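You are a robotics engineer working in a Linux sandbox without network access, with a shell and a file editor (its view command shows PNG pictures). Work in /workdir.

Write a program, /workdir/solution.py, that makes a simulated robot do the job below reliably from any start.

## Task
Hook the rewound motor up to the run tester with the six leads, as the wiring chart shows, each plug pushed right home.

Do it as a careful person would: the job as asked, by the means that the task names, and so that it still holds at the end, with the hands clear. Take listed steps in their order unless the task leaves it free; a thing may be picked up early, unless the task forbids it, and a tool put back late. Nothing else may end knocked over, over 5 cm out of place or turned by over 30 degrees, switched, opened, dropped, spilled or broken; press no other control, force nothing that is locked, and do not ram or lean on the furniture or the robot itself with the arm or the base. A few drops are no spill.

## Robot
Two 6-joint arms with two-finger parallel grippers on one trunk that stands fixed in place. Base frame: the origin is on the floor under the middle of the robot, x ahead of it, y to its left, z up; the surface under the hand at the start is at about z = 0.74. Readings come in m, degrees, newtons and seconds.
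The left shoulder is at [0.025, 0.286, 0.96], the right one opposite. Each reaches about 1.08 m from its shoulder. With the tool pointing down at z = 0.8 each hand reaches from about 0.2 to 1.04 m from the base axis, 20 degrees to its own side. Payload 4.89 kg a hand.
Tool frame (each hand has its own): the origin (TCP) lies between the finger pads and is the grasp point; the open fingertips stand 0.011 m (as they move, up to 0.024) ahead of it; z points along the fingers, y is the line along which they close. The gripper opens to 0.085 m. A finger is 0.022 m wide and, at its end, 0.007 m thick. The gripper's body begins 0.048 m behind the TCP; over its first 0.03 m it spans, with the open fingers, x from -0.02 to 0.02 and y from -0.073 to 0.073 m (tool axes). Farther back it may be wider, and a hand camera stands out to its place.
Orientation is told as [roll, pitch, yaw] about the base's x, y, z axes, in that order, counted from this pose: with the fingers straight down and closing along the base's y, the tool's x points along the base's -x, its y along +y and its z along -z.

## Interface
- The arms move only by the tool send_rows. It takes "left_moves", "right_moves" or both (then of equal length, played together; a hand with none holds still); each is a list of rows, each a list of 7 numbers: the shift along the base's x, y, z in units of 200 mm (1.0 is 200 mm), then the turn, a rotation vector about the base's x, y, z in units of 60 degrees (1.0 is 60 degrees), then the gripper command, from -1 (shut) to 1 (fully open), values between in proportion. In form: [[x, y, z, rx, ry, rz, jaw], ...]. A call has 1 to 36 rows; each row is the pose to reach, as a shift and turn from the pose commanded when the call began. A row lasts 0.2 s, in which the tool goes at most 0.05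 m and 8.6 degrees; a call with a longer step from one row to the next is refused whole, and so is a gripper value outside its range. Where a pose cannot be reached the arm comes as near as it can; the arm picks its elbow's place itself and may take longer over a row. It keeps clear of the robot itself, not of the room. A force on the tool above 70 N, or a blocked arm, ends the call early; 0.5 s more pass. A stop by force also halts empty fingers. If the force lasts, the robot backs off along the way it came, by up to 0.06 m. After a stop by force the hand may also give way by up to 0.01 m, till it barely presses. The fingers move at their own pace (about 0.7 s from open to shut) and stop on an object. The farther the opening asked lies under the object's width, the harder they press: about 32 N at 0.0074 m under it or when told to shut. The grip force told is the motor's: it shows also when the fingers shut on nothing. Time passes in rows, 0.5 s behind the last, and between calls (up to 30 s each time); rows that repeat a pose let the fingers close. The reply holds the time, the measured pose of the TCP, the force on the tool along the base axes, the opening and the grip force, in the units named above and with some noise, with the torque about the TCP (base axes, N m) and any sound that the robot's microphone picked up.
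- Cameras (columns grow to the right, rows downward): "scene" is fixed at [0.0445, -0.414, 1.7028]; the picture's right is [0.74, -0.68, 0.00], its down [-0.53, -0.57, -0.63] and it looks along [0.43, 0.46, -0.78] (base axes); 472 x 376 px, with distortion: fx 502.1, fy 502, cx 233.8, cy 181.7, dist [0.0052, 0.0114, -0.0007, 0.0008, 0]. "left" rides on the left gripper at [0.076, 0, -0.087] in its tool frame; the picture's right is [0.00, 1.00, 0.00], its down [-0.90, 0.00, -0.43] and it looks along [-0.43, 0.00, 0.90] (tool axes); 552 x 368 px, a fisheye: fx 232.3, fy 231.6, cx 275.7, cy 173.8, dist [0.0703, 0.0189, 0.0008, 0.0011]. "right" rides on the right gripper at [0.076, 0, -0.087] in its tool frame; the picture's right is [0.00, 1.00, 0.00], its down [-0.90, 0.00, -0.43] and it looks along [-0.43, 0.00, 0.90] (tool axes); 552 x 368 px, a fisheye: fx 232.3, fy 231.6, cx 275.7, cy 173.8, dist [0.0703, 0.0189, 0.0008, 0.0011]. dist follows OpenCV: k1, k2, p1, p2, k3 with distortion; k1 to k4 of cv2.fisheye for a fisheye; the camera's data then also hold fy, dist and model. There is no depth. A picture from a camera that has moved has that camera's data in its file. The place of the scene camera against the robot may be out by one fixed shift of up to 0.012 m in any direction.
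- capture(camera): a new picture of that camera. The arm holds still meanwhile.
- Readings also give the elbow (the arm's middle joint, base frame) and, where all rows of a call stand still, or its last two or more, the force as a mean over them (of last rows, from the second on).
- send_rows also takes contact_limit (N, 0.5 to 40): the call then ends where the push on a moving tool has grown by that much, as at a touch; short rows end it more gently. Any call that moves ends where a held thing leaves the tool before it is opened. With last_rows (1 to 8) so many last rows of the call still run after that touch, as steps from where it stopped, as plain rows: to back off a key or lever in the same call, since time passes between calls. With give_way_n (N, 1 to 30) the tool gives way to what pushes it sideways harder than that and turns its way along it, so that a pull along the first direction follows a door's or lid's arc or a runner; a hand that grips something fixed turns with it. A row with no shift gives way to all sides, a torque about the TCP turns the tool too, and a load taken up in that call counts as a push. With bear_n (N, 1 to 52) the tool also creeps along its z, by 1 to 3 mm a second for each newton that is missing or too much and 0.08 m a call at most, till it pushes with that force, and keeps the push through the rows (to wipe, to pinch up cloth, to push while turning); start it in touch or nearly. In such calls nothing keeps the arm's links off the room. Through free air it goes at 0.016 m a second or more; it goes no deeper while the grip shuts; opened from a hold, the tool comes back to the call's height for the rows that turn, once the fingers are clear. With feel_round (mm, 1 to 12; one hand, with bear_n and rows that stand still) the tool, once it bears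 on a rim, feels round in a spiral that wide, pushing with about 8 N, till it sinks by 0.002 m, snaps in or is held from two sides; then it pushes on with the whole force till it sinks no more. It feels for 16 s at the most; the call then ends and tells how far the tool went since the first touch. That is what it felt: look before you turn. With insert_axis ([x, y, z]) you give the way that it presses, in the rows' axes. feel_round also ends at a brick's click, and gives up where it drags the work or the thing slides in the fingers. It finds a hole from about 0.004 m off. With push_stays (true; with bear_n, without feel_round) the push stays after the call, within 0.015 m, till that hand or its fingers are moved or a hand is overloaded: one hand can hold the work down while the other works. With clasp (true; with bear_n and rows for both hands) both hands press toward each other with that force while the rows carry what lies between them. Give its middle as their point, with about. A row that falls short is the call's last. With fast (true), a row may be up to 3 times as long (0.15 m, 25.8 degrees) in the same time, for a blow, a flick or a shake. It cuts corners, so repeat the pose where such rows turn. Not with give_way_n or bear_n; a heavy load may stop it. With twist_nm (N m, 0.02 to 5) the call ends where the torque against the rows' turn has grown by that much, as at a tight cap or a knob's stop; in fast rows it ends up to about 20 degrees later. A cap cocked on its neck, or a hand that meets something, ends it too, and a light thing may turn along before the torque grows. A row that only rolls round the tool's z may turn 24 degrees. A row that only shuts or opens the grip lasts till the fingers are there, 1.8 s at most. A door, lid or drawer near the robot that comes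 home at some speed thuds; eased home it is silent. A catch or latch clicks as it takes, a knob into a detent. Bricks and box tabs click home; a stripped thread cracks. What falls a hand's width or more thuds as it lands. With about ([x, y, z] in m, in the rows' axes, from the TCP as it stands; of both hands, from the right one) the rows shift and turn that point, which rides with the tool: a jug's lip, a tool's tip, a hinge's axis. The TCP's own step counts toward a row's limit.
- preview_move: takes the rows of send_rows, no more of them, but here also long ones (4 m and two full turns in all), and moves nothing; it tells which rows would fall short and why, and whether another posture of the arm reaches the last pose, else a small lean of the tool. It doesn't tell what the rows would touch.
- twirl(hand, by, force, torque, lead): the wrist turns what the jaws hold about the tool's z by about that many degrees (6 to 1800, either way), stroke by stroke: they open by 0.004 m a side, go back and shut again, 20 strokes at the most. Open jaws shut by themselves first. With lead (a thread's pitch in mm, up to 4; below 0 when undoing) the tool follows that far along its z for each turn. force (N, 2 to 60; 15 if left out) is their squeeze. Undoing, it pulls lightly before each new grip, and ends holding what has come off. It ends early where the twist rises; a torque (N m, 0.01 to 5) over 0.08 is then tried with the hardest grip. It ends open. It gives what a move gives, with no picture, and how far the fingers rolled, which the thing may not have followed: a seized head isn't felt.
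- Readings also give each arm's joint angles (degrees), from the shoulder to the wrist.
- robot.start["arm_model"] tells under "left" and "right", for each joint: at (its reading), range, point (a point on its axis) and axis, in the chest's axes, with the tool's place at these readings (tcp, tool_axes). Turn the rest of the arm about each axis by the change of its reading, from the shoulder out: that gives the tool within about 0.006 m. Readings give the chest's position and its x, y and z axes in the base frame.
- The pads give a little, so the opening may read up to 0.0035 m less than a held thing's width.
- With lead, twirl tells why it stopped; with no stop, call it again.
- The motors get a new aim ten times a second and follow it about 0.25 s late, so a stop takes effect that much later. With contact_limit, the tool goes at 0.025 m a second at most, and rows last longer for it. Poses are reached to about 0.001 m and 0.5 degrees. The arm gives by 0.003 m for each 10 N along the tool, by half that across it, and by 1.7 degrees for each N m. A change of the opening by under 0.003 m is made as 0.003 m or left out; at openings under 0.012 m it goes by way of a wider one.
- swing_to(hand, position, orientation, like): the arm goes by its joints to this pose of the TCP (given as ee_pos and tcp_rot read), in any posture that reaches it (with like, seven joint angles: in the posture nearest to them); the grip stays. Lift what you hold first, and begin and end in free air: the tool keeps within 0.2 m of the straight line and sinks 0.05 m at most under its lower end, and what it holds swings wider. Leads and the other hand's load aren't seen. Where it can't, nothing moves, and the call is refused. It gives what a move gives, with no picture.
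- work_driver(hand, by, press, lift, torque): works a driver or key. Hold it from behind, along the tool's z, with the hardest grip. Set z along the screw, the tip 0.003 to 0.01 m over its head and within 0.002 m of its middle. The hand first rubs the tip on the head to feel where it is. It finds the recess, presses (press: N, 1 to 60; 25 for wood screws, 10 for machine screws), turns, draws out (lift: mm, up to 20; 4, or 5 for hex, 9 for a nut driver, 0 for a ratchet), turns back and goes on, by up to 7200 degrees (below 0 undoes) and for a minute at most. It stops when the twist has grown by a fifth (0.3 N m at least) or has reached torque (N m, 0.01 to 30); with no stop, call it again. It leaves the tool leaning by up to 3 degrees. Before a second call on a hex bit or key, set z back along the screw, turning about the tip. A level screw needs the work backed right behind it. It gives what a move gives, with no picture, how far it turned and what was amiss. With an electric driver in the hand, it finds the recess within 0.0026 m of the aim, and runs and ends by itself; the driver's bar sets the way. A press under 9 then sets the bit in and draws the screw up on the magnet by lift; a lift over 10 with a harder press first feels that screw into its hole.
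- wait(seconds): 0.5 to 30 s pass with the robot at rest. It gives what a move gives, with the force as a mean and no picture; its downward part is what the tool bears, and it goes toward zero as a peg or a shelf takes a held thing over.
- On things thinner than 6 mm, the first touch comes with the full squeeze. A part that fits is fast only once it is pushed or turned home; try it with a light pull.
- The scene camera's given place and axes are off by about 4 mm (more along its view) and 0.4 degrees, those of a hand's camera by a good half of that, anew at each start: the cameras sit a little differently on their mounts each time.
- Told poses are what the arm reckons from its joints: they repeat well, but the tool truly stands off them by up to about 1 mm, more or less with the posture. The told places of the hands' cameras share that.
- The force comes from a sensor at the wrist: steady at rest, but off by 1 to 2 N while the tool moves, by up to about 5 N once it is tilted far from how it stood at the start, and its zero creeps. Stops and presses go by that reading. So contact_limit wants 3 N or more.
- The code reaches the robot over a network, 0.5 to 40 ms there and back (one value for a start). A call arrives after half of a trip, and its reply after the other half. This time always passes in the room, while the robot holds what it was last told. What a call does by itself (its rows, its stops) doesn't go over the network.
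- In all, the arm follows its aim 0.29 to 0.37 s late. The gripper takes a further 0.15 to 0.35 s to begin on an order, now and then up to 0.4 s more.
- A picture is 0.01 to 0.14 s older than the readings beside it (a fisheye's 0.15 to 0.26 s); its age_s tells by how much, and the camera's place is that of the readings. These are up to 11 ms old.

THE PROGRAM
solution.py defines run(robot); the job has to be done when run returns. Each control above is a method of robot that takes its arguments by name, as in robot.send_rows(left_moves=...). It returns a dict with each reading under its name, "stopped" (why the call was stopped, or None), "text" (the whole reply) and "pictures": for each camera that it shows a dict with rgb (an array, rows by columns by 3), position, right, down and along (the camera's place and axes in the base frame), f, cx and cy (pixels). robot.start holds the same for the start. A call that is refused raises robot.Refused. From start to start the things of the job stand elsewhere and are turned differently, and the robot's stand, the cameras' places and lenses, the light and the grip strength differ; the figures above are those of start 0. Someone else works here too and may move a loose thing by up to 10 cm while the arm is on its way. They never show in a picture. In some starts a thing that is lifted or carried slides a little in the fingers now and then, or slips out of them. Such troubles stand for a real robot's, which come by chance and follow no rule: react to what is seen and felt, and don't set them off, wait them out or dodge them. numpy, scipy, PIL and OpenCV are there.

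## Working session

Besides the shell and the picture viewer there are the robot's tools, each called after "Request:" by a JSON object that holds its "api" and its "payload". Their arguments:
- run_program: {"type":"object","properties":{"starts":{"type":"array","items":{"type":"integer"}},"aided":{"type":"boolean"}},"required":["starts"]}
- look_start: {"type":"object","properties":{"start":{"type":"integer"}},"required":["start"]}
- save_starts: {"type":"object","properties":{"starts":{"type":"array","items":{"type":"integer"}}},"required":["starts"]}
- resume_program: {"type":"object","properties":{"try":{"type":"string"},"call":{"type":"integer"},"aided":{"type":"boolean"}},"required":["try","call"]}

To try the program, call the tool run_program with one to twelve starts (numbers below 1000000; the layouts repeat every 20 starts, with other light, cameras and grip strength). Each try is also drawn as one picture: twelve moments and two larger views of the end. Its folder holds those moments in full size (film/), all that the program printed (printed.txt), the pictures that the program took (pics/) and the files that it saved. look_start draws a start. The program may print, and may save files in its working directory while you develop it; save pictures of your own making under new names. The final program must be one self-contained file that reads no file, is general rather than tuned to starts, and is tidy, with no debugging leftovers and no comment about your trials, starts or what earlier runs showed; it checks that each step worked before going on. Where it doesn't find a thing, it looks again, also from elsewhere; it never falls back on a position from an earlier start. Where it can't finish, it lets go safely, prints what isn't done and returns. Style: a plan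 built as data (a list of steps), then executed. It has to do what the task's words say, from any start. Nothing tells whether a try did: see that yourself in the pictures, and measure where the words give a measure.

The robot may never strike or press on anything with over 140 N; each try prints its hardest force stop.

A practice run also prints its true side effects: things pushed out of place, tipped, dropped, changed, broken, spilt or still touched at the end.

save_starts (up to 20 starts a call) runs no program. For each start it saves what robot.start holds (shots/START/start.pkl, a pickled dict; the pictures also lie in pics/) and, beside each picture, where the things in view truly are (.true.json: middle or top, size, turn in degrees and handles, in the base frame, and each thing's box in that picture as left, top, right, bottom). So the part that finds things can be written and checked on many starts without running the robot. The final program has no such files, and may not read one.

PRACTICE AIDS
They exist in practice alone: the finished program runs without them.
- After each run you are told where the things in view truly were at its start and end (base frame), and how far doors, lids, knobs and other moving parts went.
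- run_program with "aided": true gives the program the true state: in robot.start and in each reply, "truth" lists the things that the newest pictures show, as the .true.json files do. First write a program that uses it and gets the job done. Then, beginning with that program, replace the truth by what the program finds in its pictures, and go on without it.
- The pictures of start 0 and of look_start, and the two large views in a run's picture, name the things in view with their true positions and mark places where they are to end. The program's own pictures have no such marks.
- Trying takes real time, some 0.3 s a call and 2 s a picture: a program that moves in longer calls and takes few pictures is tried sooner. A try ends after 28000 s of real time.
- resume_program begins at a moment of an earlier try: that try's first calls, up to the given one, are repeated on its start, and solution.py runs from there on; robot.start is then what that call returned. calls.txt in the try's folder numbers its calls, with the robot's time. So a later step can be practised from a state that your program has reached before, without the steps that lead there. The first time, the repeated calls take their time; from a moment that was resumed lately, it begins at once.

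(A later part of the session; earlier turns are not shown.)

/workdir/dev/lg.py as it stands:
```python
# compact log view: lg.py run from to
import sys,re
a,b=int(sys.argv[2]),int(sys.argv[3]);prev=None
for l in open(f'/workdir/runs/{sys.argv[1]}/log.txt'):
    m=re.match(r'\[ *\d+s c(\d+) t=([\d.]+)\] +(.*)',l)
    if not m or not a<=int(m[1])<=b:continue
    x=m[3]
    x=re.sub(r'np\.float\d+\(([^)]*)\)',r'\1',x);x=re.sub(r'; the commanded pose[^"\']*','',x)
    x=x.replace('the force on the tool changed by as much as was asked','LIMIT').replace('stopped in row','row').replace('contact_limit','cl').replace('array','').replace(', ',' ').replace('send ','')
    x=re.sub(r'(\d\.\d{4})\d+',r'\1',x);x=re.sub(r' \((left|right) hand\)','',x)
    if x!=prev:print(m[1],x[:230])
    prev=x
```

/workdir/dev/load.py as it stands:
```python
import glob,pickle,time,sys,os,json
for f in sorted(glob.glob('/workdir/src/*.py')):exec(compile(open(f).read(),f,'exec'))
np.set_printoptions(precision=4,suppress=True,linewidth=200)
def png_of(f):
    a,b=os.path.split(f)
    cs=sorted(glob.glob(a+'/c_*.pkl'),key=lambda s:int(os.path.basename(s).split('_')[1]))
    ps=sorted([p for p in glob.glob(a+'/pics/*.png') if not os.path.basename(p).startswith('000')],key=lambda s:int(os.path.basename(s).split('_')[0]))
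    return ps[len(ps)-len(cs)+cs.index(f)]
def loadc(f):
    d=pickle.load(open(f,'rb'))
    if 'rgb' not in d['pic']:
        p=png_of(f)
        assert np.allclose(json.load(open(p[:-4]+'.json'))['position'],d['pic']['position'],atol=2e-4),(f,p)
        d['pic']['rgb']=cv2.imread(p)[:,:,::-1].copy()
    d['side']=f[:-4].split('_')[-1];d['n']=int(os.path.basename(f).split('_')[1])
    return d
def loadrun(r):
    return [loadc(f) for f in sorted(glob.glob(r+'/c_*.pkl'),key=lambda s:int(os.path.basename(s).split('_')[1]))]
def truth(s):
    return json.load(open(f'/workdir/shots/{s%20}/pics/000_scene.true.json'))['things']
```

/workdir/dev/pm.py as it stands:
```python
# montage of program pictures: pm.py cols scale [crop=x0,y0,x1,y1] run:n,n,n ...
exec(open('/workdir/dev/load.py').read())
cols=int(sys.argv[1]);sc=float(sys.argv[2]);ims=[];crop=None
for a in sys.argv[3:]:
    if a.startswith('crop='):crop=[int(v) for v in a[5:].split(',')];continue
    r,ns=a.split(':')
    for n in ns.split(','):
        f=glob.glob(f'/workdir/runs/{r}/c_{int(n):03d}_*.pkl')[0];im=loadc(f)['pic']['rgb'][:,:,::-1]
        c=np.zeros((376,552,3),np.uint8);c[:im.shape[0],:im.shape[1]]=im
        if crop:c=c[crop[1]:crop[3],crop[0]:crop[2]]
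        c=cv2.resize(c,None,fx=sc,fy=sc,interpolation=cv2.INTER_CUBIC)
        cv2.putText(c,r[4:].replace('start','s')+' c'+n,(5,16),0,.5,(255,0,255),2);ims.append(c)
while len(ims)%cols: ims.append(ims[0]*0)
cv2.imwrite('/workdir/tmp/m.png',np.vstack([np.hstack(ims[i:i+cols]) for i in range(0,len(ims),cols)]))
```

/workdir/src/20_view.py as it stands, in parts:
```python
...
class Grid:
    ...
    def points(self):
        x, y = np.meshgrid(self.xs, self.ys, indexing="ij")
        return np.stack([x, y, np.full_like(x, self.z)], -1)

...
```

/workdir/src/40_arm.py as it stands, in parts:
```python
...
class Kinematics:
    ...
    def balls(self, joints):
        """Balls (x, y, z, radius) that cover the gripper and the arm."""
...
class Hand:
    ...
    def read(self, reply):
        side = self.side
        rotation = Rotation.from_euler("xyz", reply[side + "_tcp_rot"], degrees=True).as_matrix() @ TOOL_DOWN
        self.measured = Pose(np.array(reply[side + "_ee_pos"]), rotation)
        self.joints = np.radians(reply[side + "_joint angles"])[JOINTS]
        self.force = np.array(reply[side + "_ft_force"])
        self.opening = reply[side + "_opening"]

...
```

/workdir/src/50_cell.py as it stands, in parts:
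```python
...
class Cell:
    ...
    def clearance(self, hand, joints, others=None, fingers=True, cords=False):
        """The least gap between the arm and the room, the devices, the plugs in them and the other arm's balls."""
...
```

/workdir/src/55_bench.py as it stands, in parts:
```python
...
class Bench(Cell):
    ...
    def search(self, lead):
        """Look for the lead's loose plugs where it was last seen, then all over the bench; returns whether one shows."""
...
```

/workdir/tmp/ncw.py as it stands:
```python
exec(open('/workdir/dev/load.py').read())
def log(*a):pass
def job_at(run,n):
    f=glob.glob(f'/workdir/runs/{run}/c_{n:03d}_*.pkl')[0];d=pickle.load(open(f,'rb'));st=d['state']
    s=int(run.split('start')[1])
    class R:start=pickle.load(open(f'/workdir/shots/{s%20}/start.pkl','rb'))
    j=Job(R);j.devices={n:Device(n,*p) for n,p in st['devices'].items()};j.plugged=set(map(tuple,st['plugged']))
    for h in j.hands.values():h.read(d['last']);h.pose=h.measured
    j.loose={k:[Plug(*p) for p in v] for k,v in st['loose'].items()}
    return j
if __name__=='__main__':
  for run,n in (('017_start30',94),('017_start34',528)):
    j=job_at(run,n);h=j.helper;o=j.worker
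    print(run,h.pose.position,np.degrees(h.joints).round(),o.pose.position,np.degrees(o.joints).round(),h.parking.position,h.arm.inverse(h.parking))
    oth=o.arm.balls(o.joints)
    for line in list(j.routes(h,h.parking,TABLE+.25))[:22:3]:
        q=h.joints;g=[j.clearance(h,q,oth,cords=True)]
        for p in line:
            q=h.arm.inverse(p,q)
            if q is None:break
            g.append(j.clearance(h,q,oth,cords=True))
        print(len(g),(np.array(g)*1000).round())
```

```bash
cd /workdir; cat > tmp/b.py <<'E'
exec(open('/workdir/tmp/ncw.py').read().split("if __name__")[0])
import re
j=job_at('017_start40',499);h=j.worker;j.devices={};j.plugged=set()
out=pickle.load(open('runs/020_start0/prev.pkl','rb'));C=Counter();OK=[];B=[]
for qs,t in out:
    m=re.search(r'row (\d+): ([^;]*);',t)
    C[m[2] if m else t[:40]]+=1
    k=int(m[1])-1 if m else 36
    OK+=list(qs[:k])
    if m:B.append((m[2],qs[k],qs[k-1]))
print(C);print([t for _,t in out if 'row ' in t and 'every' not in t][0])
pickle.dump((OK,B),open('tmp/body.pkl','wb'))
for r,q,q0 in sorted(B,key=lambda b:b[0]):
    b=h.arm.balls(q);idx=[*range(18),-4,-2,-1];lo=b[idx]
    plate=np.linalg.norm(np.maximum(lo[:,[0,2]]-(.16,.80),0),axis=1)-lo[:,3];i=plate.argmin()
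    up=np.linalg.norm(lo[:,None,:3]-b[18:23,:3],axis=2)-lo[:,None,3]-.07
    base=np.hypot(*(lo[:,:2]-h.arm.points[0][:2]).T)-lo[:,3]+np.maximum(lo[:,2]-1.03,0)
    fore=(np.linalg.norm(b[:18,None,:3]-b[23:30,:3],axis=2)-b[:18,None,3]-.06)
    print(r[-12:],np.degrees(q).round().astype(int),'cl %.0f'%(1000*j.clearance(h,q)),'plate %.0f'%(plate[i]*1000),idx[i],lo[i,:3].round(2),'upper %.0f'%(up.min()*1000),'base %.0f'%(base.min()*1000),'fore %.0f'%(fore.min()*1000))
E
python tmp/b.py | cut -c1-170 | head -90
```

```text
Counter({'every row is in reach': 358, "the arm would meet the robot's body": 53, 'the arm would meet the other arm': 9})
right hand would fall short: row 29, 30, 31, 32, 33, 34, 35, 36 (row 29: the arm would meet the robot's body; short by 0.014 m and 3.0 degrees; no clear posture reaches t
he other arm [ 66  42  89  87 136 -45] cl -15 plate 96 9 [0.25 0.07 0.87] upper 262 base 509 fore -18
he other arm [ 70  32  70  72 102   7] cl 6 plate 157 1 [0.17 0.15 0.97] upper 262 base 564 fore 42
he other arm [ 71  61  43  29 131  26] cl -19 plate 108 9 [0.21 0.19 0.91] upper 213 base 578 fore 23
he other arm [ 69  29  97  77 126  30] cl -22 plate 77 9 [0.17 0.04 0.89] upper 262 base 416 fore 41
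he other arm [ 72  65  41  43 133  34] cl -18 plate 71 9 [0.23 0.24 0.85] upper 243 base 630 fore 36
he other arm [ 78  27  72  68 132 -11] cl -52 plate 249 1 [0.2  0.13 1.06] upper 262 base 581 fore 10
he other arm [ 69  38  80  63 134 -36] cl -36 plate 143 12 [0.23 0.14 0.97] upper 262 base 498 fore -14
he other arm [ 72  31  88  86 114  13] cl -45 plate 74 1 [0.19 0.09 0.88] upper 262 base 487 fore 42
he other arm [ 70  30 104 106 106 -81] cl -20 plate -12 1 [0.16 0.03 0.79] upper 250 base 446 fore 42
robot's body [ 17  58 148 252  36 148] cl 31 plate -6 -1 [ 0.2  -0.24  0.83] upper 57 base 131 fore 14
robot's body [-19 -17 145  91  90  81] cl 78 plate 68 0 [ 0.2  -0.33  0.87] upper 32 base 155 fore 42
robot's body [-139  -28  125   37   75  -35] cl 81 plate 260 0 [ 0.17 -0.58  1.07] upper 15 base 203 fore 42
robot's body [-24 -21 134  69  89  46] cl 97 plate 143 1 [ 0.21 -0.33  0.94] upper 17 base 146 fore 42
robot's body [ -51  -52  136  111   94 -155] cl -6 plate 304 1 [ 0.3  -0.55  1.08] upper 144 base 224 fore 42
robot's body [-59 -44 133  67  84  44] cl 15 plate 204 0 [ 0.24 -0.42  1.  ] upper 18 base 161 fore 42
robot's body [-108  -27  131   54   91  -11] cl 79 plate 193 0 [ 0.16 -0.51  1.  ] upper -10 base 122 fore 42
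robot's body [-42 -31 142  83  83  44] cl 48 plate 139 0 [ 0.25 -0.38  0.92] upper 37 base 154 fore 42
robot's body [ 51  63 116 250  99 153] cl -38 plate -21 -1 [ 0.2  -0.04  0.76] upper 153 base 324 fore 15
robot's body [ -18  -58  152  102  148 -114] cl -12 plate 219 0 [ 0.18 -0.54  1.03] upper 54 base 96 fore 21
robot's body [-109    7  144   85   91  -10] cl 102 plate 31 0 [ 0.15 -0.51  0.84] upper 28 base 120 fore 42
robot's body [ -5 -39 138  79  95 -85] cl 30 plate 146 0 [ 0.2  -0.32  0.95] upper 39 base 149 fore 42
robot's body [-87 -55 137  65  77 -29] cl -11 plate 199 0 [ 0.25 -0.48  0.99] upper 8 base 165 fore 42
robot's body [-90 -40 135  63  96  49] cl 28 plate 171 1 [ 0.17 -0.49  0.98] upper -3 base 107 fore 42
robot's body [ 66  48  75  71 109  19] cl -9 plate 9 9 [0.18 0.15 0.82] upper 262 base 503 fore 42
robot's body [-53 -53 134 104  75  60] cl -9 plate 334 0 [ 0.35 -0.48  1.09] upper 155 base 233 fore 42
robot's body [-36 -59 130  43  52 116] cl -16 plate 275 1 [ 0.23 -0.19  1.08] upper 92 base 224 fore 42
robot's body [-24  21 153 114  65  49] cl 14 plate 22 0 [ 0.19 -0.22  0.77] upper 51 base 134 fore 42
robot's body [-82 -20 128  46  79 -40] cl 112 plate 223 8 [ 0.2  -0.53  1.03] upper 13 base 168 fore 42
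robot's body [-39 -52 131  84  76  49] cl -8 plate 285 0 [ 0.31 -0.38  1.06] upper 115 base 254 fore 42
robot's body [ 57  57 106 226 125 116] cl 18 plate -12 -1 [0.2  0.05 0.82] upper 197 base 410 fore 25
robot's body [ 79  -1  80  72 137  -1] cl -110 plate 457 1 [0.19 0.02 1.27] upper 262 base 684 fore 12
robot's body [-112  -57  138   75   84   22] cl -12 plate 174 0 [ 0.16 -0.57  0.99] upper 21 base 145 fore 42
robot's body [ 42  20 124 100 100 -23] cl 64 plate 23 1 [ 0.2  -0.16  0.8 ] upper 195 base 278 fore 42
robot's body [-113  -37  148   86   82  -29] cl 24 plate 75 0 [ 0.17 -0.57  0.89] upper -0 base 108 fore 42
robot's body [-83 -28 128  44  73  -7] cl 81 plate 257 0 [ 0.27 -0.44  1.05] upper 32 base 196 fore 42
robot's body [ 55  47 139 233 123 139] cl -30 plate -1 -1 [ 0.11 -0.12  0.86] upper 121 base 211 fore 21
robot's body [ 67  72  36  41  88 -49] cl 12 plate -14 3 [0.16 0.19 0.79] upper 246 base 586 fore 42
robot's body [ 75  34 119 159 139 -11] cl -63 plate 5 9 [0.16 0.09 0.82] upper 214 base 356 fore -5
robot's body [-31 -41 150  94  70  38] cl 13 plate 137 0 [ 0.28 -0.3   0.89] upper 27 base 156 fore 42
robot's body [ 48  49 128 229  95 122] cl 24 plate -4 -1 [ 0.19 -0.08  0.85] upper 163 base 283 fore 23
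robot's body [ 70  35 128 192 122 -71] cl -93 plate 6 9 [0.17 0.05 0.82] upper 181 base 300 fore 19
robot's body [ 54  50 118 219 103 129] cl 18 plate -3 -1 [ 0.19 -0.01  0.85] upper 198 base 344 fore 29
robot's body [  33   22  145  202  151 -102] cl 106 plate 118 -1 [ 0.2  -0.17  0.97] upper 96 base 189 fore 17
robot's body [-72 -35 126  37  88 -21] cl 51 plate 258 0 [ 0.19 -0.38  1.07] upper -17 base 160 fore 42
robot's body [ 48  54 122 235 128 -94] cl 17 plate -10 -1 [ 0.21 -0.06  0.82] upper 163 base 308 fore 21
robot's body [-100  -25  131   57   94  -10] cl 88 plate 183 0 [ 0.15 -0.51  0.99] upper -2 base 118 fore 42
robot's body [-61 -37 130  43  65  10] cl 40 plate 266 0 [ 0.28 -0.32  1.05] upper 38 base 216 fore 42
robot's body [-66 -54 139  27  47 -34] cl -8 plate 249 8 [ 0.26 -0.31  1.05] upper 26 base 200 fore 42
robot's body [ 84  14 109  78 149 -40] cl -102 plate 180 1 [ 0.18 -0.03  0.99] upper 241 base 372 fore -38
robot's body [ 49  48 131 236 118 140] cl 23 plate -6 -1 [ 0.17 -0.09  0.85] upper 145 base 263 fore 20
robot's body [-50 -53 123  94  54  87] cl -13 plate 449 8 [ 0.33 -0.37  1.23] upper 198 base 289 fore 42
robot's body [-84  25 135  98  90 -24] cl 23 plate -8 8 [ 0.17 -0.62  0.78] upper 118 base 174 fore 42
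robot's body [ 64  47 128 220 142 -89] cl -66 plate -3 -1 [ 0.09 -0.05  0.86] upper 179 base 287 fore 10
robot's body [-84 -41 134  61  87 -16] cl 24 plate 183 0 [ 0.21 -0.47  0.99] upper -11 base 134 fore 42
robot's body [-72 -16 141  81  93  58] cl 93 plate 90 1 [ 0.21 -0.48  0.89] upper 32 base 139 fore 42
robot's body [-36 -37 133  55  69  52] cl 41 plate 217 1 [ 0.24 -0.27  1.01] upper 32 base 211 fore 42
robot's body [ 31 -53 146  82 131 -28] cl -6 plate 170 1 [ 0.17 -0.39  0.98] upper 54 base 90 fore -3
robot's body [ 68  -8  80  92 131 -62] cl -102 plate 548 1 [0.26 0.   1.35] upper 262 base 727 fore -1
robot's body [-42  54 149 250  75 106] cl 7 plate 6 -4 [ 0.21 -0.54  0.85] upper 54 base 130 fore 15
robot's body [ 59  49  94 148 152 -89] cl 65 plate 87 -1 [0.23 0.12 0.93] upper 262 base 495 fore 17
robot's body [-74 -39 129  54 102 -26] cl 32 plate 217 0 [ 0.15 -0.46  1.03] upper 21 base 83 fore 42
robot's body [-47 -51 125  62  90  64] cl -9 plate 263 0 [ 0.21 -0.39  1.07] upper 56 base 182 fore 42
```

```bash
cd /workdir; python dev/lg.py 017_start37 275 420 | grep -vE " [LR][0-9]+ p=|cap |far cost" | cut -c1-200; python dev/pm.py 3 1.15 017_start37:269,281,291,307,312,318,349,358,396
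```

```text
276 shown yellow []
281 shown yellow []
286 shown yellow []
291 shown yellow []
296 shown yellow []
298 shown yellow []
303 shown yellow []
307 shown yellow []
309 shown yellow []
309 BRING OUT
309 spot [-0.185  0.04 ] 0.039
309 spot [-0.13  -0.445] 0.008
309 TOW
312 cord right [0.475 0.125 0.746] 2 (0.98 0 Plug(colour='yellow' centre=([0.455 0.077 0.746]) azimuth=255 score=0.6743))
315 touch 0.2
318 spot [-0.13  -0.445] 0.008
327 shown yellow []
329 shown yellow [(([ 0.5274 -0.0406]) 41 0.75) (([ 0.5076 -0.0591]) -134 0.74) (([ 0.5541 -0.0431]) -4 0.72)]
331 shown yellow []
333 shown yellow []
335 shown yellow []
337 shown yellow []
339 shown yellow []
342 shown yellow []
344 shown yellow []
346 shown yellow []
346 BRING OUT
346 spot [-0.2   0.07] 0.012
346 spot [-0.13  -0.445] 0.008
346 TOW
349 cord right [ 0.44  -0.15   0.746] 2 (1.15 0 Plug(colour='yellow' centre=([ 0.467 -0.126  0.746]) azimuth=225 score=0.3780))
352 touch 6.0
355 touch 6.2
357 SETBACK ('yellow',) the fingers did not get the lead 
358 ===== plug_motor yellow
361 check motor ['V' 'W' 'EARTH' 'P1' 'P2'] 5 [0.3182 0.3198 0.053 ]
365 shown yellow [(([ 0.5304 -0.0397]) 44 0.73) (([ 0.5094 -0.0602]) -135 0.73) (([ 0.5524 -0.0435]) -4 0.71)]
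367 shown yellow []
369 shown yellow []
371 shown yellow []
375 shown yellow []
380 shown yellow []
385 shown yellow []
390 shown yellow []
392 shown yellow []
392 BRING OUT
392 spot [-0.215  0.07 ] 0.017
392 spot [-0.16 -0.49] 0.02
392 TOW
396 cord right [ 0.44  -0.15   0.746] 2 (1.4 0 Plug(colour='yellow' centre=([ 0.481 -0.113  0.746]) azimuth=240 score=0.5628))
399 touch 0.4
402 spot [-0.16 -0.49] 0.02
409 BRING OUT
409 spot [-0.215  0.07 ] 0.017
409 spot [-0.16 -0.49] 0.02
412 shown yellow []
412 TOW
415 cord right [ 0.47  -0.175  0.746] 0 None
415 cord left [ 0.47  -0.175  0.746] 0 None
415 SETBACK ('yellow',) no part of the lead can be taken 
416 ===== plug_motor yellow
419 check motor ['V' 'W' 'EARTH' 'P1' 'P2'] 5 [0.5699 0.2178 0.0324]
```

View /workdir/tmp/m.png

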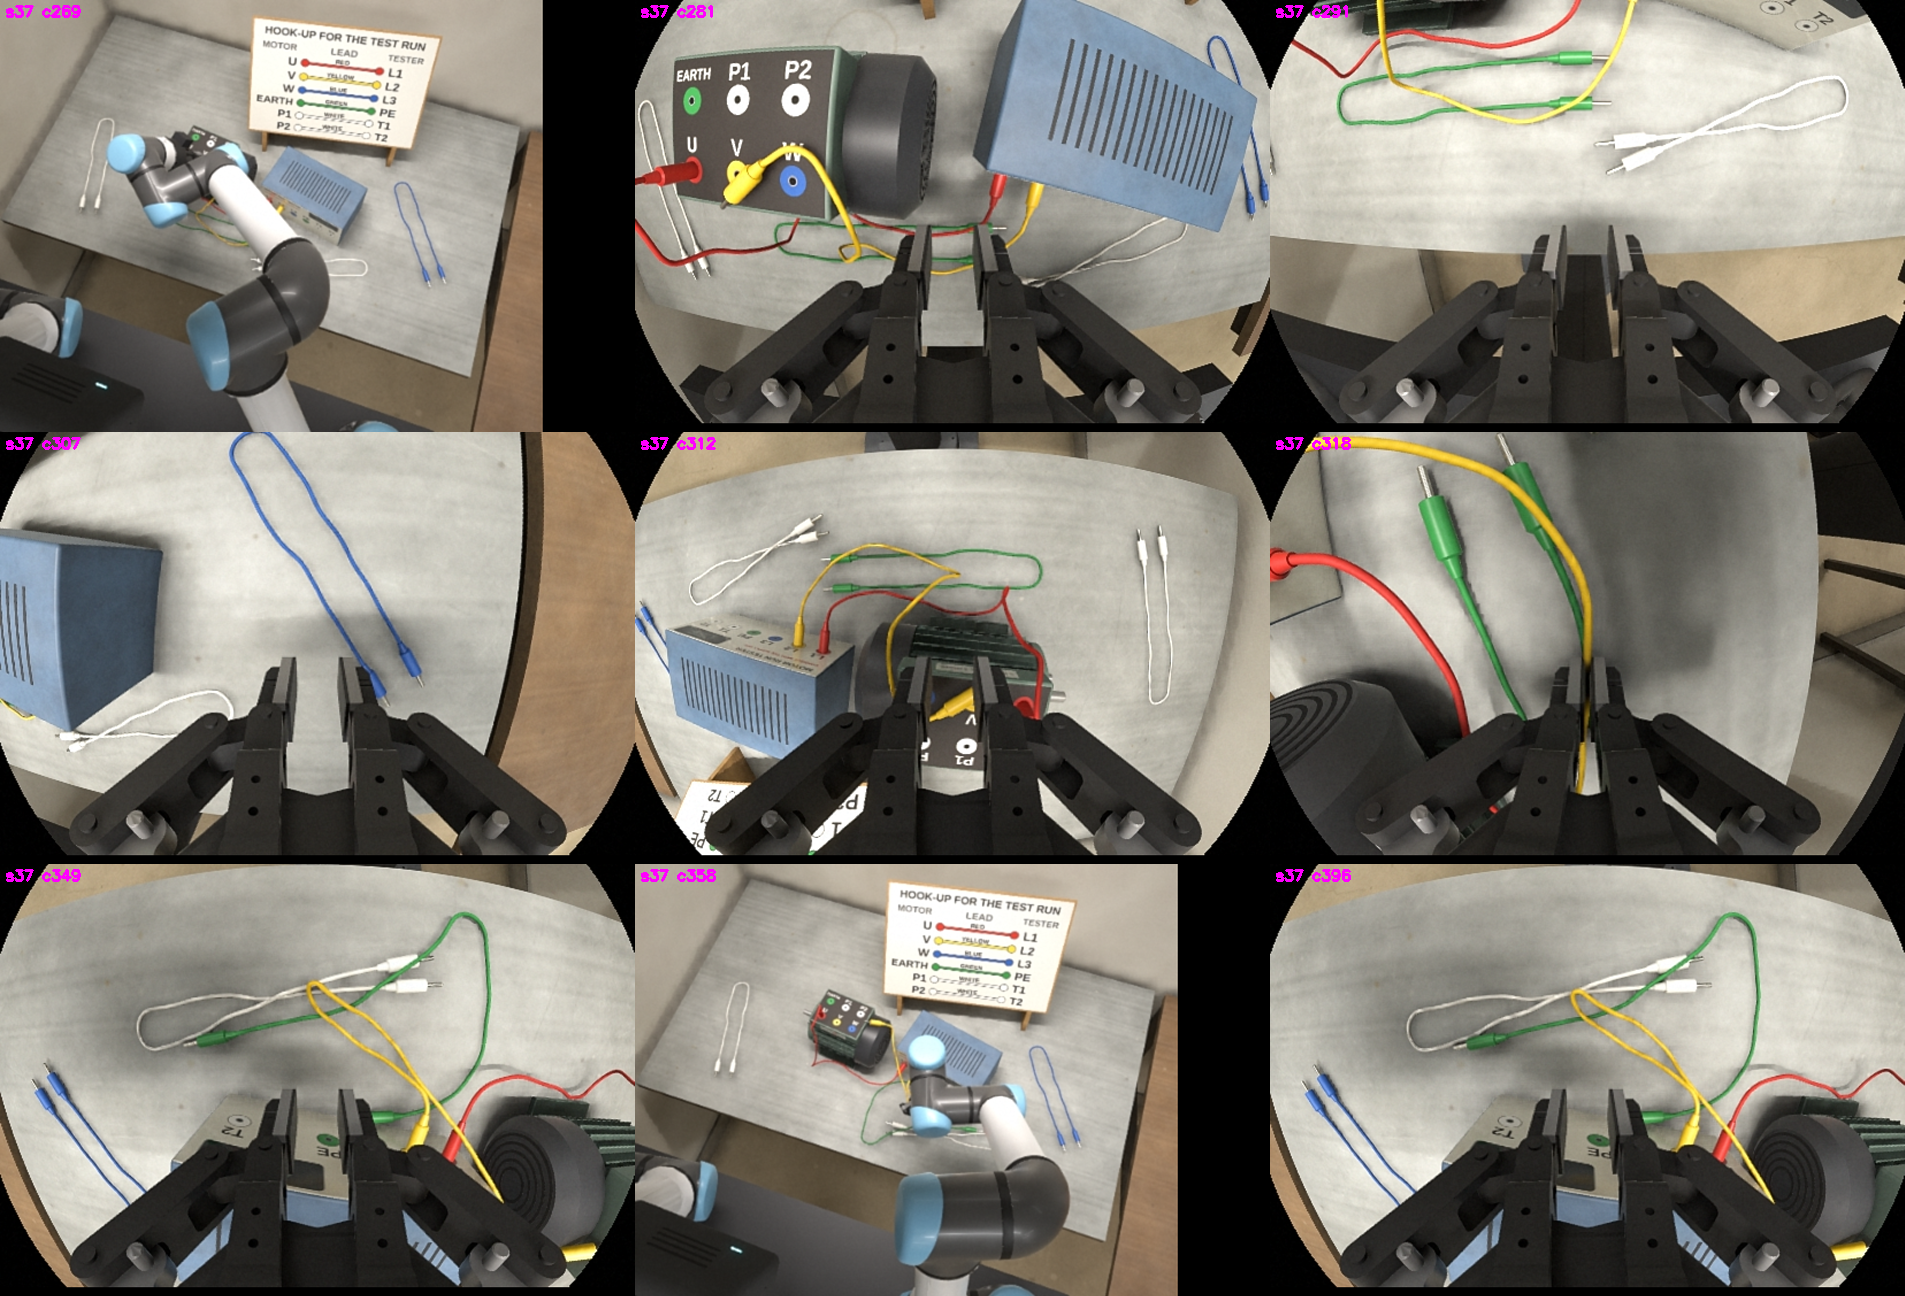

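```bash
cd /workdir; f(){ python dev/lg.py $1 $2 $3 | grep -vE " [LR][0-9]+ p=|cap |spot" | sed 's/Plug(colour=//; s/centre=//; s/azimuth=//; s/score=//; s/[][()]//g' | cut -c1-130; echo; }; f 017_start37 33 76; f 017_start49 282 356; f 017_start49 450 505; f 017_start40 122 173
```

```text
34 shown red 
37 shown red 
40 shown red 
43 shown red 
45 shown red 
48 shown red 
48 far cost right None
48 BRING OUT
48 TOW
50 cord right  0.465 -0.15   0.746 0 None
50 cord left  0.465 -0.15   0.746 0 None
52 cord right  0.47  -0.2    0.746 8 0.4 0 'red'  0.465 -0.253  0.746 255 0.8243
55 touch 1.6
74 far cost right 0.35
76 shown red  0.4275 -0.407  -94 0.97
76 grasp right 0.33  0.4275 -0.407  -94 tilt 45 spin 20 skew 0 0.0 0

282 ===== plug_tester green
282 far cost right None
282 BRING OUT
282 far cost right 2.53
284 shown green 0.4362 0.0352 -122 0.82
284 grasp right 15.36 0.4362 0.0352 -122 tilt 5 spin 0 skew -40 1.4115 0
284 TOW
286 cord right 0.435 0.035 0.746 0 None
286 cord left 0.435 0.035 0.746 0 None
288 cord right 0.455 0.135 0.746 4 None
288 cord left 0.455 0.135 0.746 4 None
291 cord right 0.445 0.27  0.746 2 6.51 50 'green' 0.436 0.242 0.746 255 0.4565
295 touch -1.1
313 far cost right 0.4
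315 shown green 
315 far cost right 0.79
317 shown green 
317 far cost right None
320 shown green  0.4879 -0.0948 64 0.92
320 far cost right 3.65
320 BRING OUT
320 far cost right 3.42
322 shown green  0.4897 -0.0935 65 0.97
322 far cost right None
322 TOW
324 cord right  0.405 -0.135  0.746 6 0.33 0 'green'  0.435 -0.148  0.746 180 0.8412
327 touch 0.5
348 far cost right 0.42
351 shown green 
351 far cost right 2.09
354 shown green  0.2853 -0.0784 146 0.97
354 far cost right 0.56
356 shown green  0.2858 -0.0804 147 0.97
356 grasp right 0.56  0.2858 -0.0804 147 tilt 45 spin 10 skew 0 0.0 0

450 ===== plug_tester first white
450 far cost right 3.54
450 BRING OUT
450 far cost left 0.56
453 shown first white  0.3352 -0.1113 57 0.95  0.3532 -0.113  69 0.89
453 grasp left 5.4  0.3352 -0.1113 57 tilt 20 spin 0 skew 0 0.5854 0.0033
456 touch 12.6
459 touch 11.6
461 SETBACK 'first white', the fingers did not get the lead 
462 ===== plug_tester first white
462 far cost right 3.5
462 BRING OUT
462 far cost left 0.56
464 shown first white  0.3355 -0.1111 57 0.95  0.3537 -0.1141 68 0.91
464 grasp left 4.94  0.3355 -0.1111 57 tilt 5 spin 0 skew 0 0.4973 0.0033
467 touch 12.5
470 touch 11.5
472 SETBACK 'first white', the fingers did not get the lead 
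473 ===== plug_tester first white
473 far cost right 3.53
473 BRING OUT
473 far cost left 0.56
475 shown first white  0.3354 -0.1113 56 0.96  0.3522 -0.1186 69 0.86
475 grasp left 5.47  0.3354 -0.1113 56 tilt 20 spin 0 skew -10 0.5707 0.0033
475 TOW
478 cord right  0.36  -0.115  0.746 6 1.05 0 'white'  0.318 -0.134  0.746 240 0.9819
481 touch 0.5
501 far cost right 0.25
503 shown first white  0.4635 -0.4466 -98 0.94
503 far cost right 0.25
505 shown first white  0.4632 -0.4436 -99 0.89
505 grasp right 0.81  0.4632 -0.4436 -99 tilt 45 spin 0 skew 0 0.0 0

122 ===== plug_tester yellow
122 far cost right 0.44
124 shown yellow 0.3368 0.1212 -118 0.97 0.3153 0.1242 -110 0.96
124 grasp right 2.58 0.3153 0.1242 -110 tilt 45 spin 10 skew 0 0.2683 -0.0033
127 touch 10.4
130 touch 3.9
132 SETBACK 'yellow', the fingers did not get the lead 
133 ===== plug_tester yellow
133 far cost right 0.45
135 shown yellow 
135 far cost right None
137 shown yellow 0.34   0.1197 -113 0.97 0.3158 0.1247 -109 0.97
137 far cost right 0.44
139 shown yellow 
139 far cost right None
141 shown yellow 0.3415 0.1197 -113 0.97 0.3173 0.1247 -109 0.97
141 far cost right 0.44
143 shown yellow 
143 far cost right None
145 shown yellow 0.34   0.1194 -113 0.97 0.316  0.1249 -109 0.96
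145 far cost right 0.44
147 shown yellow 
147 far cost right None
147 SETBACK 'yellow', no plug of the lead can be taken 
148 ===== plug_tester yellow
150 shown yellow 0.3413 0.1194 -113 0.97 0.317  0.1247 -109 0.97
150 far cost right 0.44
150 BRING OUT
150 far cost right 0.05
152 shown yellow 0.3408 0.1184 -113 0.97 0.3165 0.1239 -110 0.96
152 grasp right 0.37 0.3165 0.1239 -110 tilt 35 spin 0 skew 0 0.04 -0.002
155 touch 3.6
158 touch -0.2
171 far cost right 0.39
173 shown yellow 0.3468 0.0795 -91 0.97 0.3343 0.1225 -130 0.71
173 grasp right 0.4 0.3468 0.0795 -91 tilt 45 spin 10 skew 0 0.0 0
```

```bash
cd /workdir; python dev/pm.py 4 1.2 crop=76,0,476,290 017_start37:37,40,43,48 017_start49:284,288,320,322 017_start49:453,464,478,503 017_start40:124,135,141,152
```

```text
(no output)
```

View /workdir/tmp/m.png

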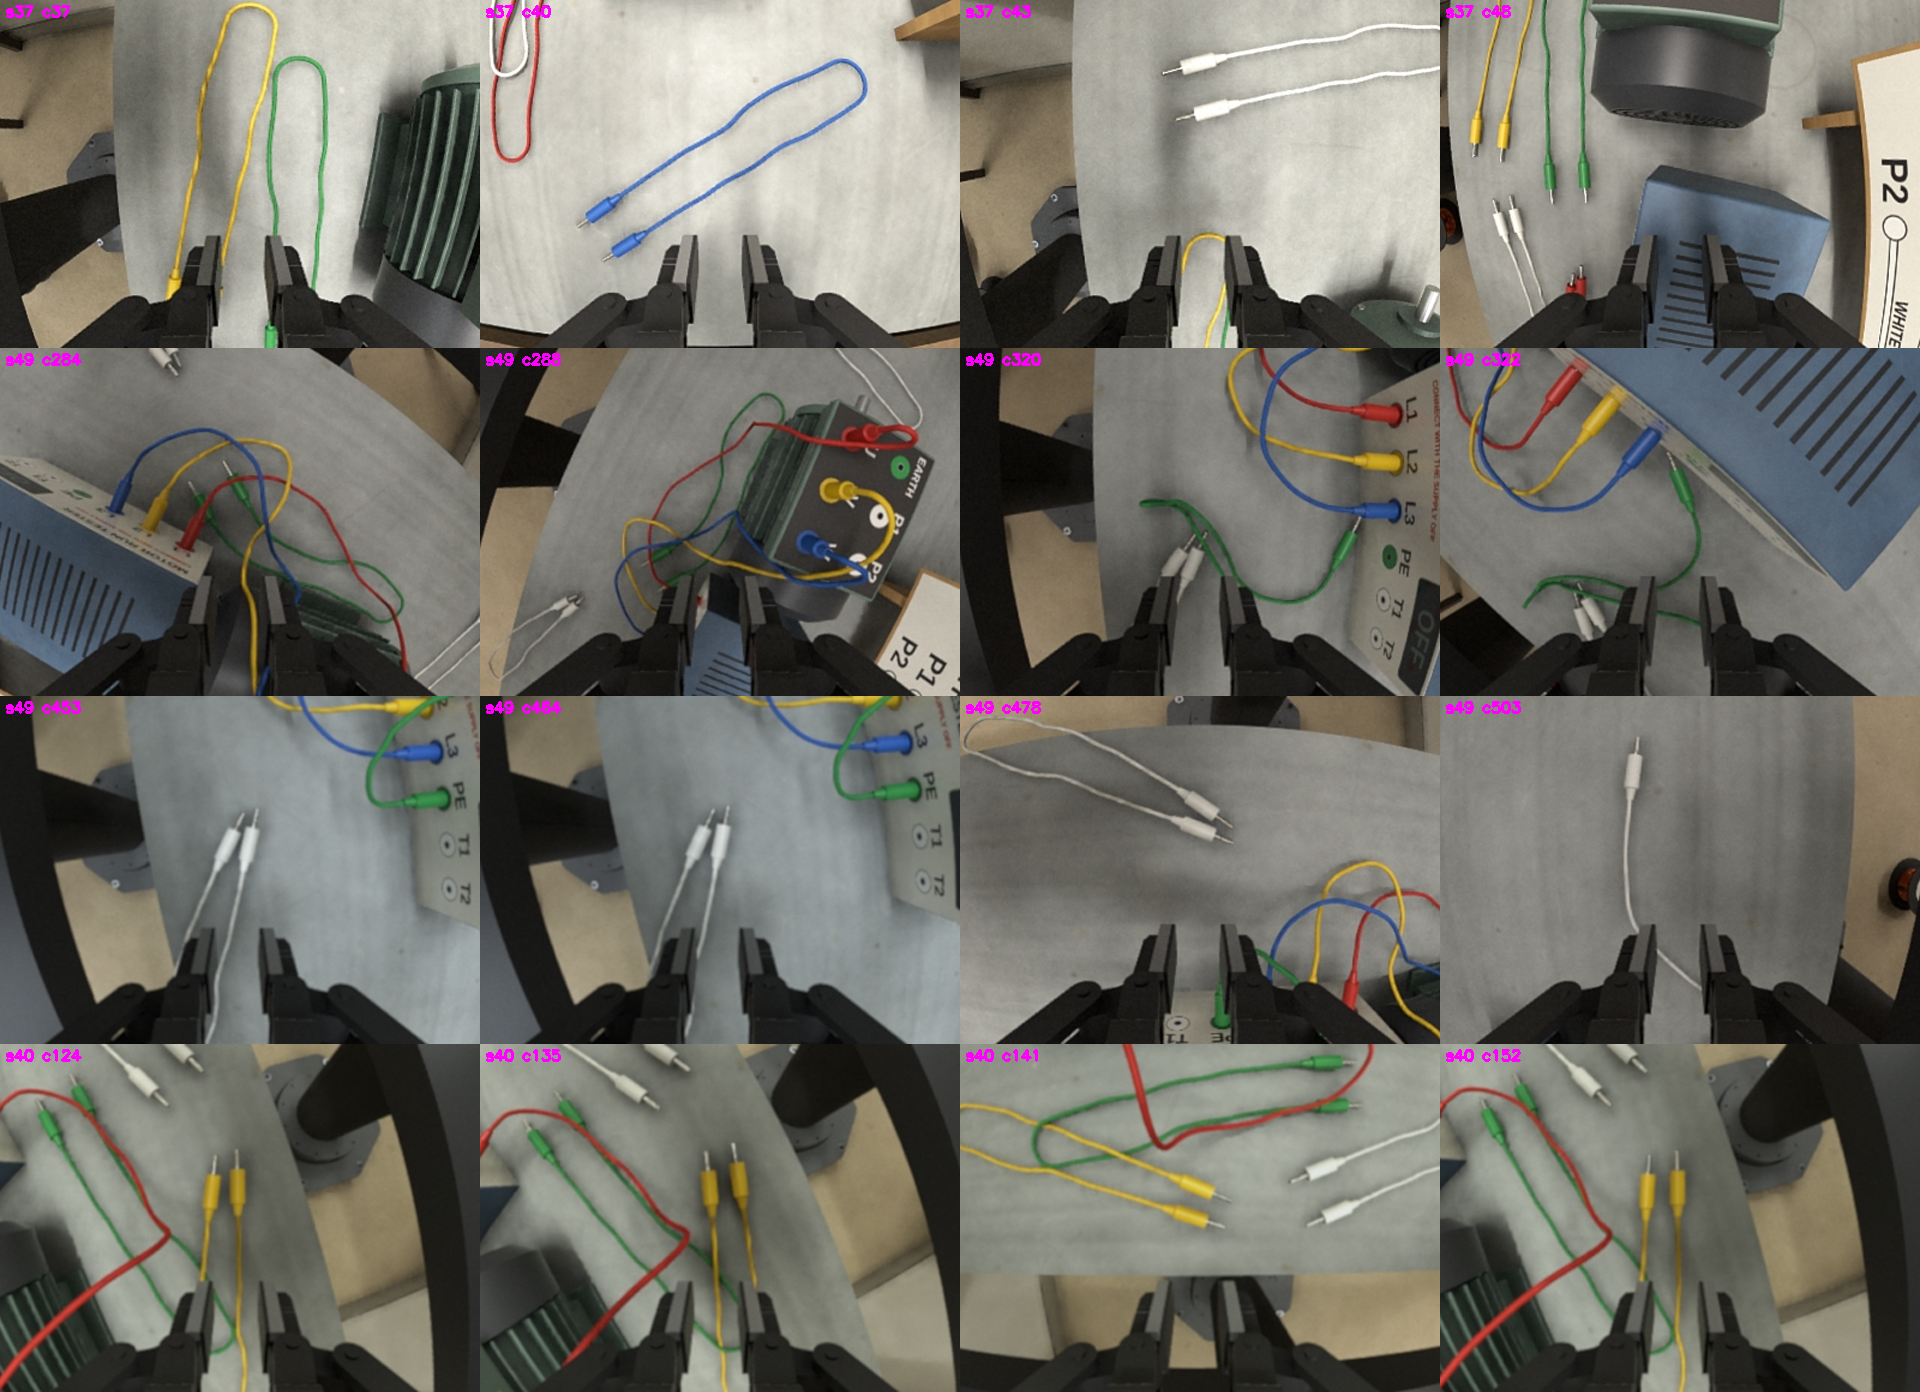

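```bash
cd /workdir; wc -l src/*.py; cat src/10_head.py; cat dev/build.sh; cat dev/e10.py
```

```text
  125 src/10_head.py
  225 src/20_view.py
  153 src/30_plugs.py
  189 src/40_arm.py
  146 src/50_cell.py
  186 src/55_bench.py
  506 src/60_job.py
   45 src/70_plan.py
 1575 total
"""Hook the motor up to the run tester with the six leads."""
from collections import Counter, namedtuple
from itertools import product, takewhile

import cv2
import numpy as np
from scipy.optimize import least_squares
from scipy.spatial.transform import Rotation

# ---------------------------------------------------------------- the things of the job (metres)

TABLE = 0.74
PLUG_RADIUS, PIN, BODY, TAIL = 0.006, 0.016, 0.028, 0.010
CORD = 0.004
DISC_RADIUS = 0.009
COLOURS = ("red", "yellow", "green", "blue", "white")

# The wiring chart.
Lead = namedtuple("Lead", "colour motor tester")
LEADS = {
    "red": Lead("red", "U", "L1"),
    "yellow": Lead("yellow", "V", "L2"),
    "blue": Lead("blue", "W", "L3"),
    "green": Lead("green", "EARTH", "PE"),
    "first white": Lead("white", "P1", "T1"),
    "second white": Lead("white", "P2", "T2"),
}

# A device's frame: origin amid its sockets, x away from the robot, y to the left.
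# Sockets are name: (x, y, colour); boxes are (x from, x to, y from, y to, height).
Model = namedtuple("Model", "height inward sockets boxes")
MODELS = {
    "motor": Model(
        0.1515, (0, 0, -1),
        {"U": (-0.023, 0.042, "red"), "V": (-0.023, 0.0, "yellow"), "W": (-0.023, -0.042, "blue"),
         "EARTH": (0.023, 0.042, "green"), "P1": (0.023, 0.0, "white"), "P2": (0.023, -0.042, "white")},
        ((-0.046, 0.056, -0.067, 0.067, 0.151), (-0.066, 0.072, -0.118, 0.082, 0.125),
         (-0.008, 0.014, 0.082, 0.122, 0.075))),
    "tester": Model(
        0.051, (1, 0, 0),
        {"L1": (0, 0.090, "red"), "L2": (0, 0.054, "yellow"), "L3": (0, 0.018, "blue"),
         "PE": (0, -0.018, "green"), "T1": (0, -0.054, "white"), "T2": (0, -0.090, "white")},
        ((0.0, 0.14, -0.114, 0.114, 0.12),)),
}

# ---------------------------------------------------------------- geometry

UP = np.array([0.0, 0.0, 1.0])


def unit(v):
    v = np.asarray(v, float)
    return v / np.linalg.norm(v)


def heading(degrees):
    return np.array([np.cos(np.radians(degrees)), np.sin(np.radians(degrees)), 0.0])


def bearing(v):
    return float(np.degrees(np.arctan2(v[1], v[0])))


def wrap(degrees):
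    return (degrees + 180.0) % 360.0 - 180.0


def turn(vector):
    """The rotation matrix of a rotation vector in radians."""
    return cv2.Rodrigues(np.asarray(vector, float))[0]


def turn_between(a, b):
    """The rotation vector, in radians, that takes orientation a to orientation b."""
    return Rotation.from_matrix(b @ a.T).as_rotvec()


def tool_frame(z, towards_x):
    z = unit(z)
    x = unit(towards_x - z * (towards_x @ z))
    return np.column_stack([x, np.cross(z, x), z])


class Device:
    """The motor or the tester, standing on the table at (x, y) and turned by yaw degrees."""

    def __init__(self, name, x, y, yaw):
        self.name, self.model = name, MODELS[name]
        self.pose = np.array([x, y, yaw], float)
        self.origin = np.array([x, y, TABLE])
        self.axes = np.column_stack([heading(yaw), heading(yaw + 90), UP])
        self.inward = self.axes @ self.model.inward
        across = self.axes[:, 1]
        self.face_axes = across, np.cross(self.inward, across)

    def point(self, x, y, height=0.0):
        return self.origin + self.axes @ (x, y, height)

    def socket(self, name):
        x, y, _ = self.model.sockets[name]
        return self.point(x, y, self.model.height)

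    def corners(self):
        return [np.array([self.point(x, y, z) for x in b[:2] for y in b[2:4] for z in (0, b[4])])
                for b in self.model.boxes]

    def distance(self, points):
        """The distance of each point from the device's boxes."""
        local = (np.atleast_2d(points) - self.origin) @ self.axes
        gaps = [np.maximum(np.maximum((b[0], b[2], -1) - local, local - (b[1], b[3], b[4])), 0)
                for b in self.model.boxes]
        return np.min([np.linalg.norm(g, axis=1) for g in gaps], axis=0)

    def hides(self, points, eye, margin=0.003):
        """Which of the points the device covers, seen from the eye."""
        local = (points - self.origin) @ self.axes
        sight = (eye - points) @ self.axes + 1e-9
        hidden = False
        for b in self.model.boxes:
            low = (np.array([b[0], b[2], -1]) - margin - local) / sight
            high = (np.array([b[1], b[3], b[4]]) + margin - local) / sight
            enter, leave = np.minimum(low, high).max(-1), np.maximum(low, high).min(-1)
            hidden = hidden | ((enter < leave) & (leave > 0) & (enter < 1))
        return hidden

#!/bin/sh
cd /workdir; cat src/*.py dev/hooks.py "$@" > solution.py; python -m py_compile solution.py && wc -l solution.py
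def run(robot):
    j=Job(Spy(robot));execute(j,PLAN[:NSTEPS]+PLAN[-1:]);j.robot.capture(camera='scene');print(len(j.plugged),'plugged')
```

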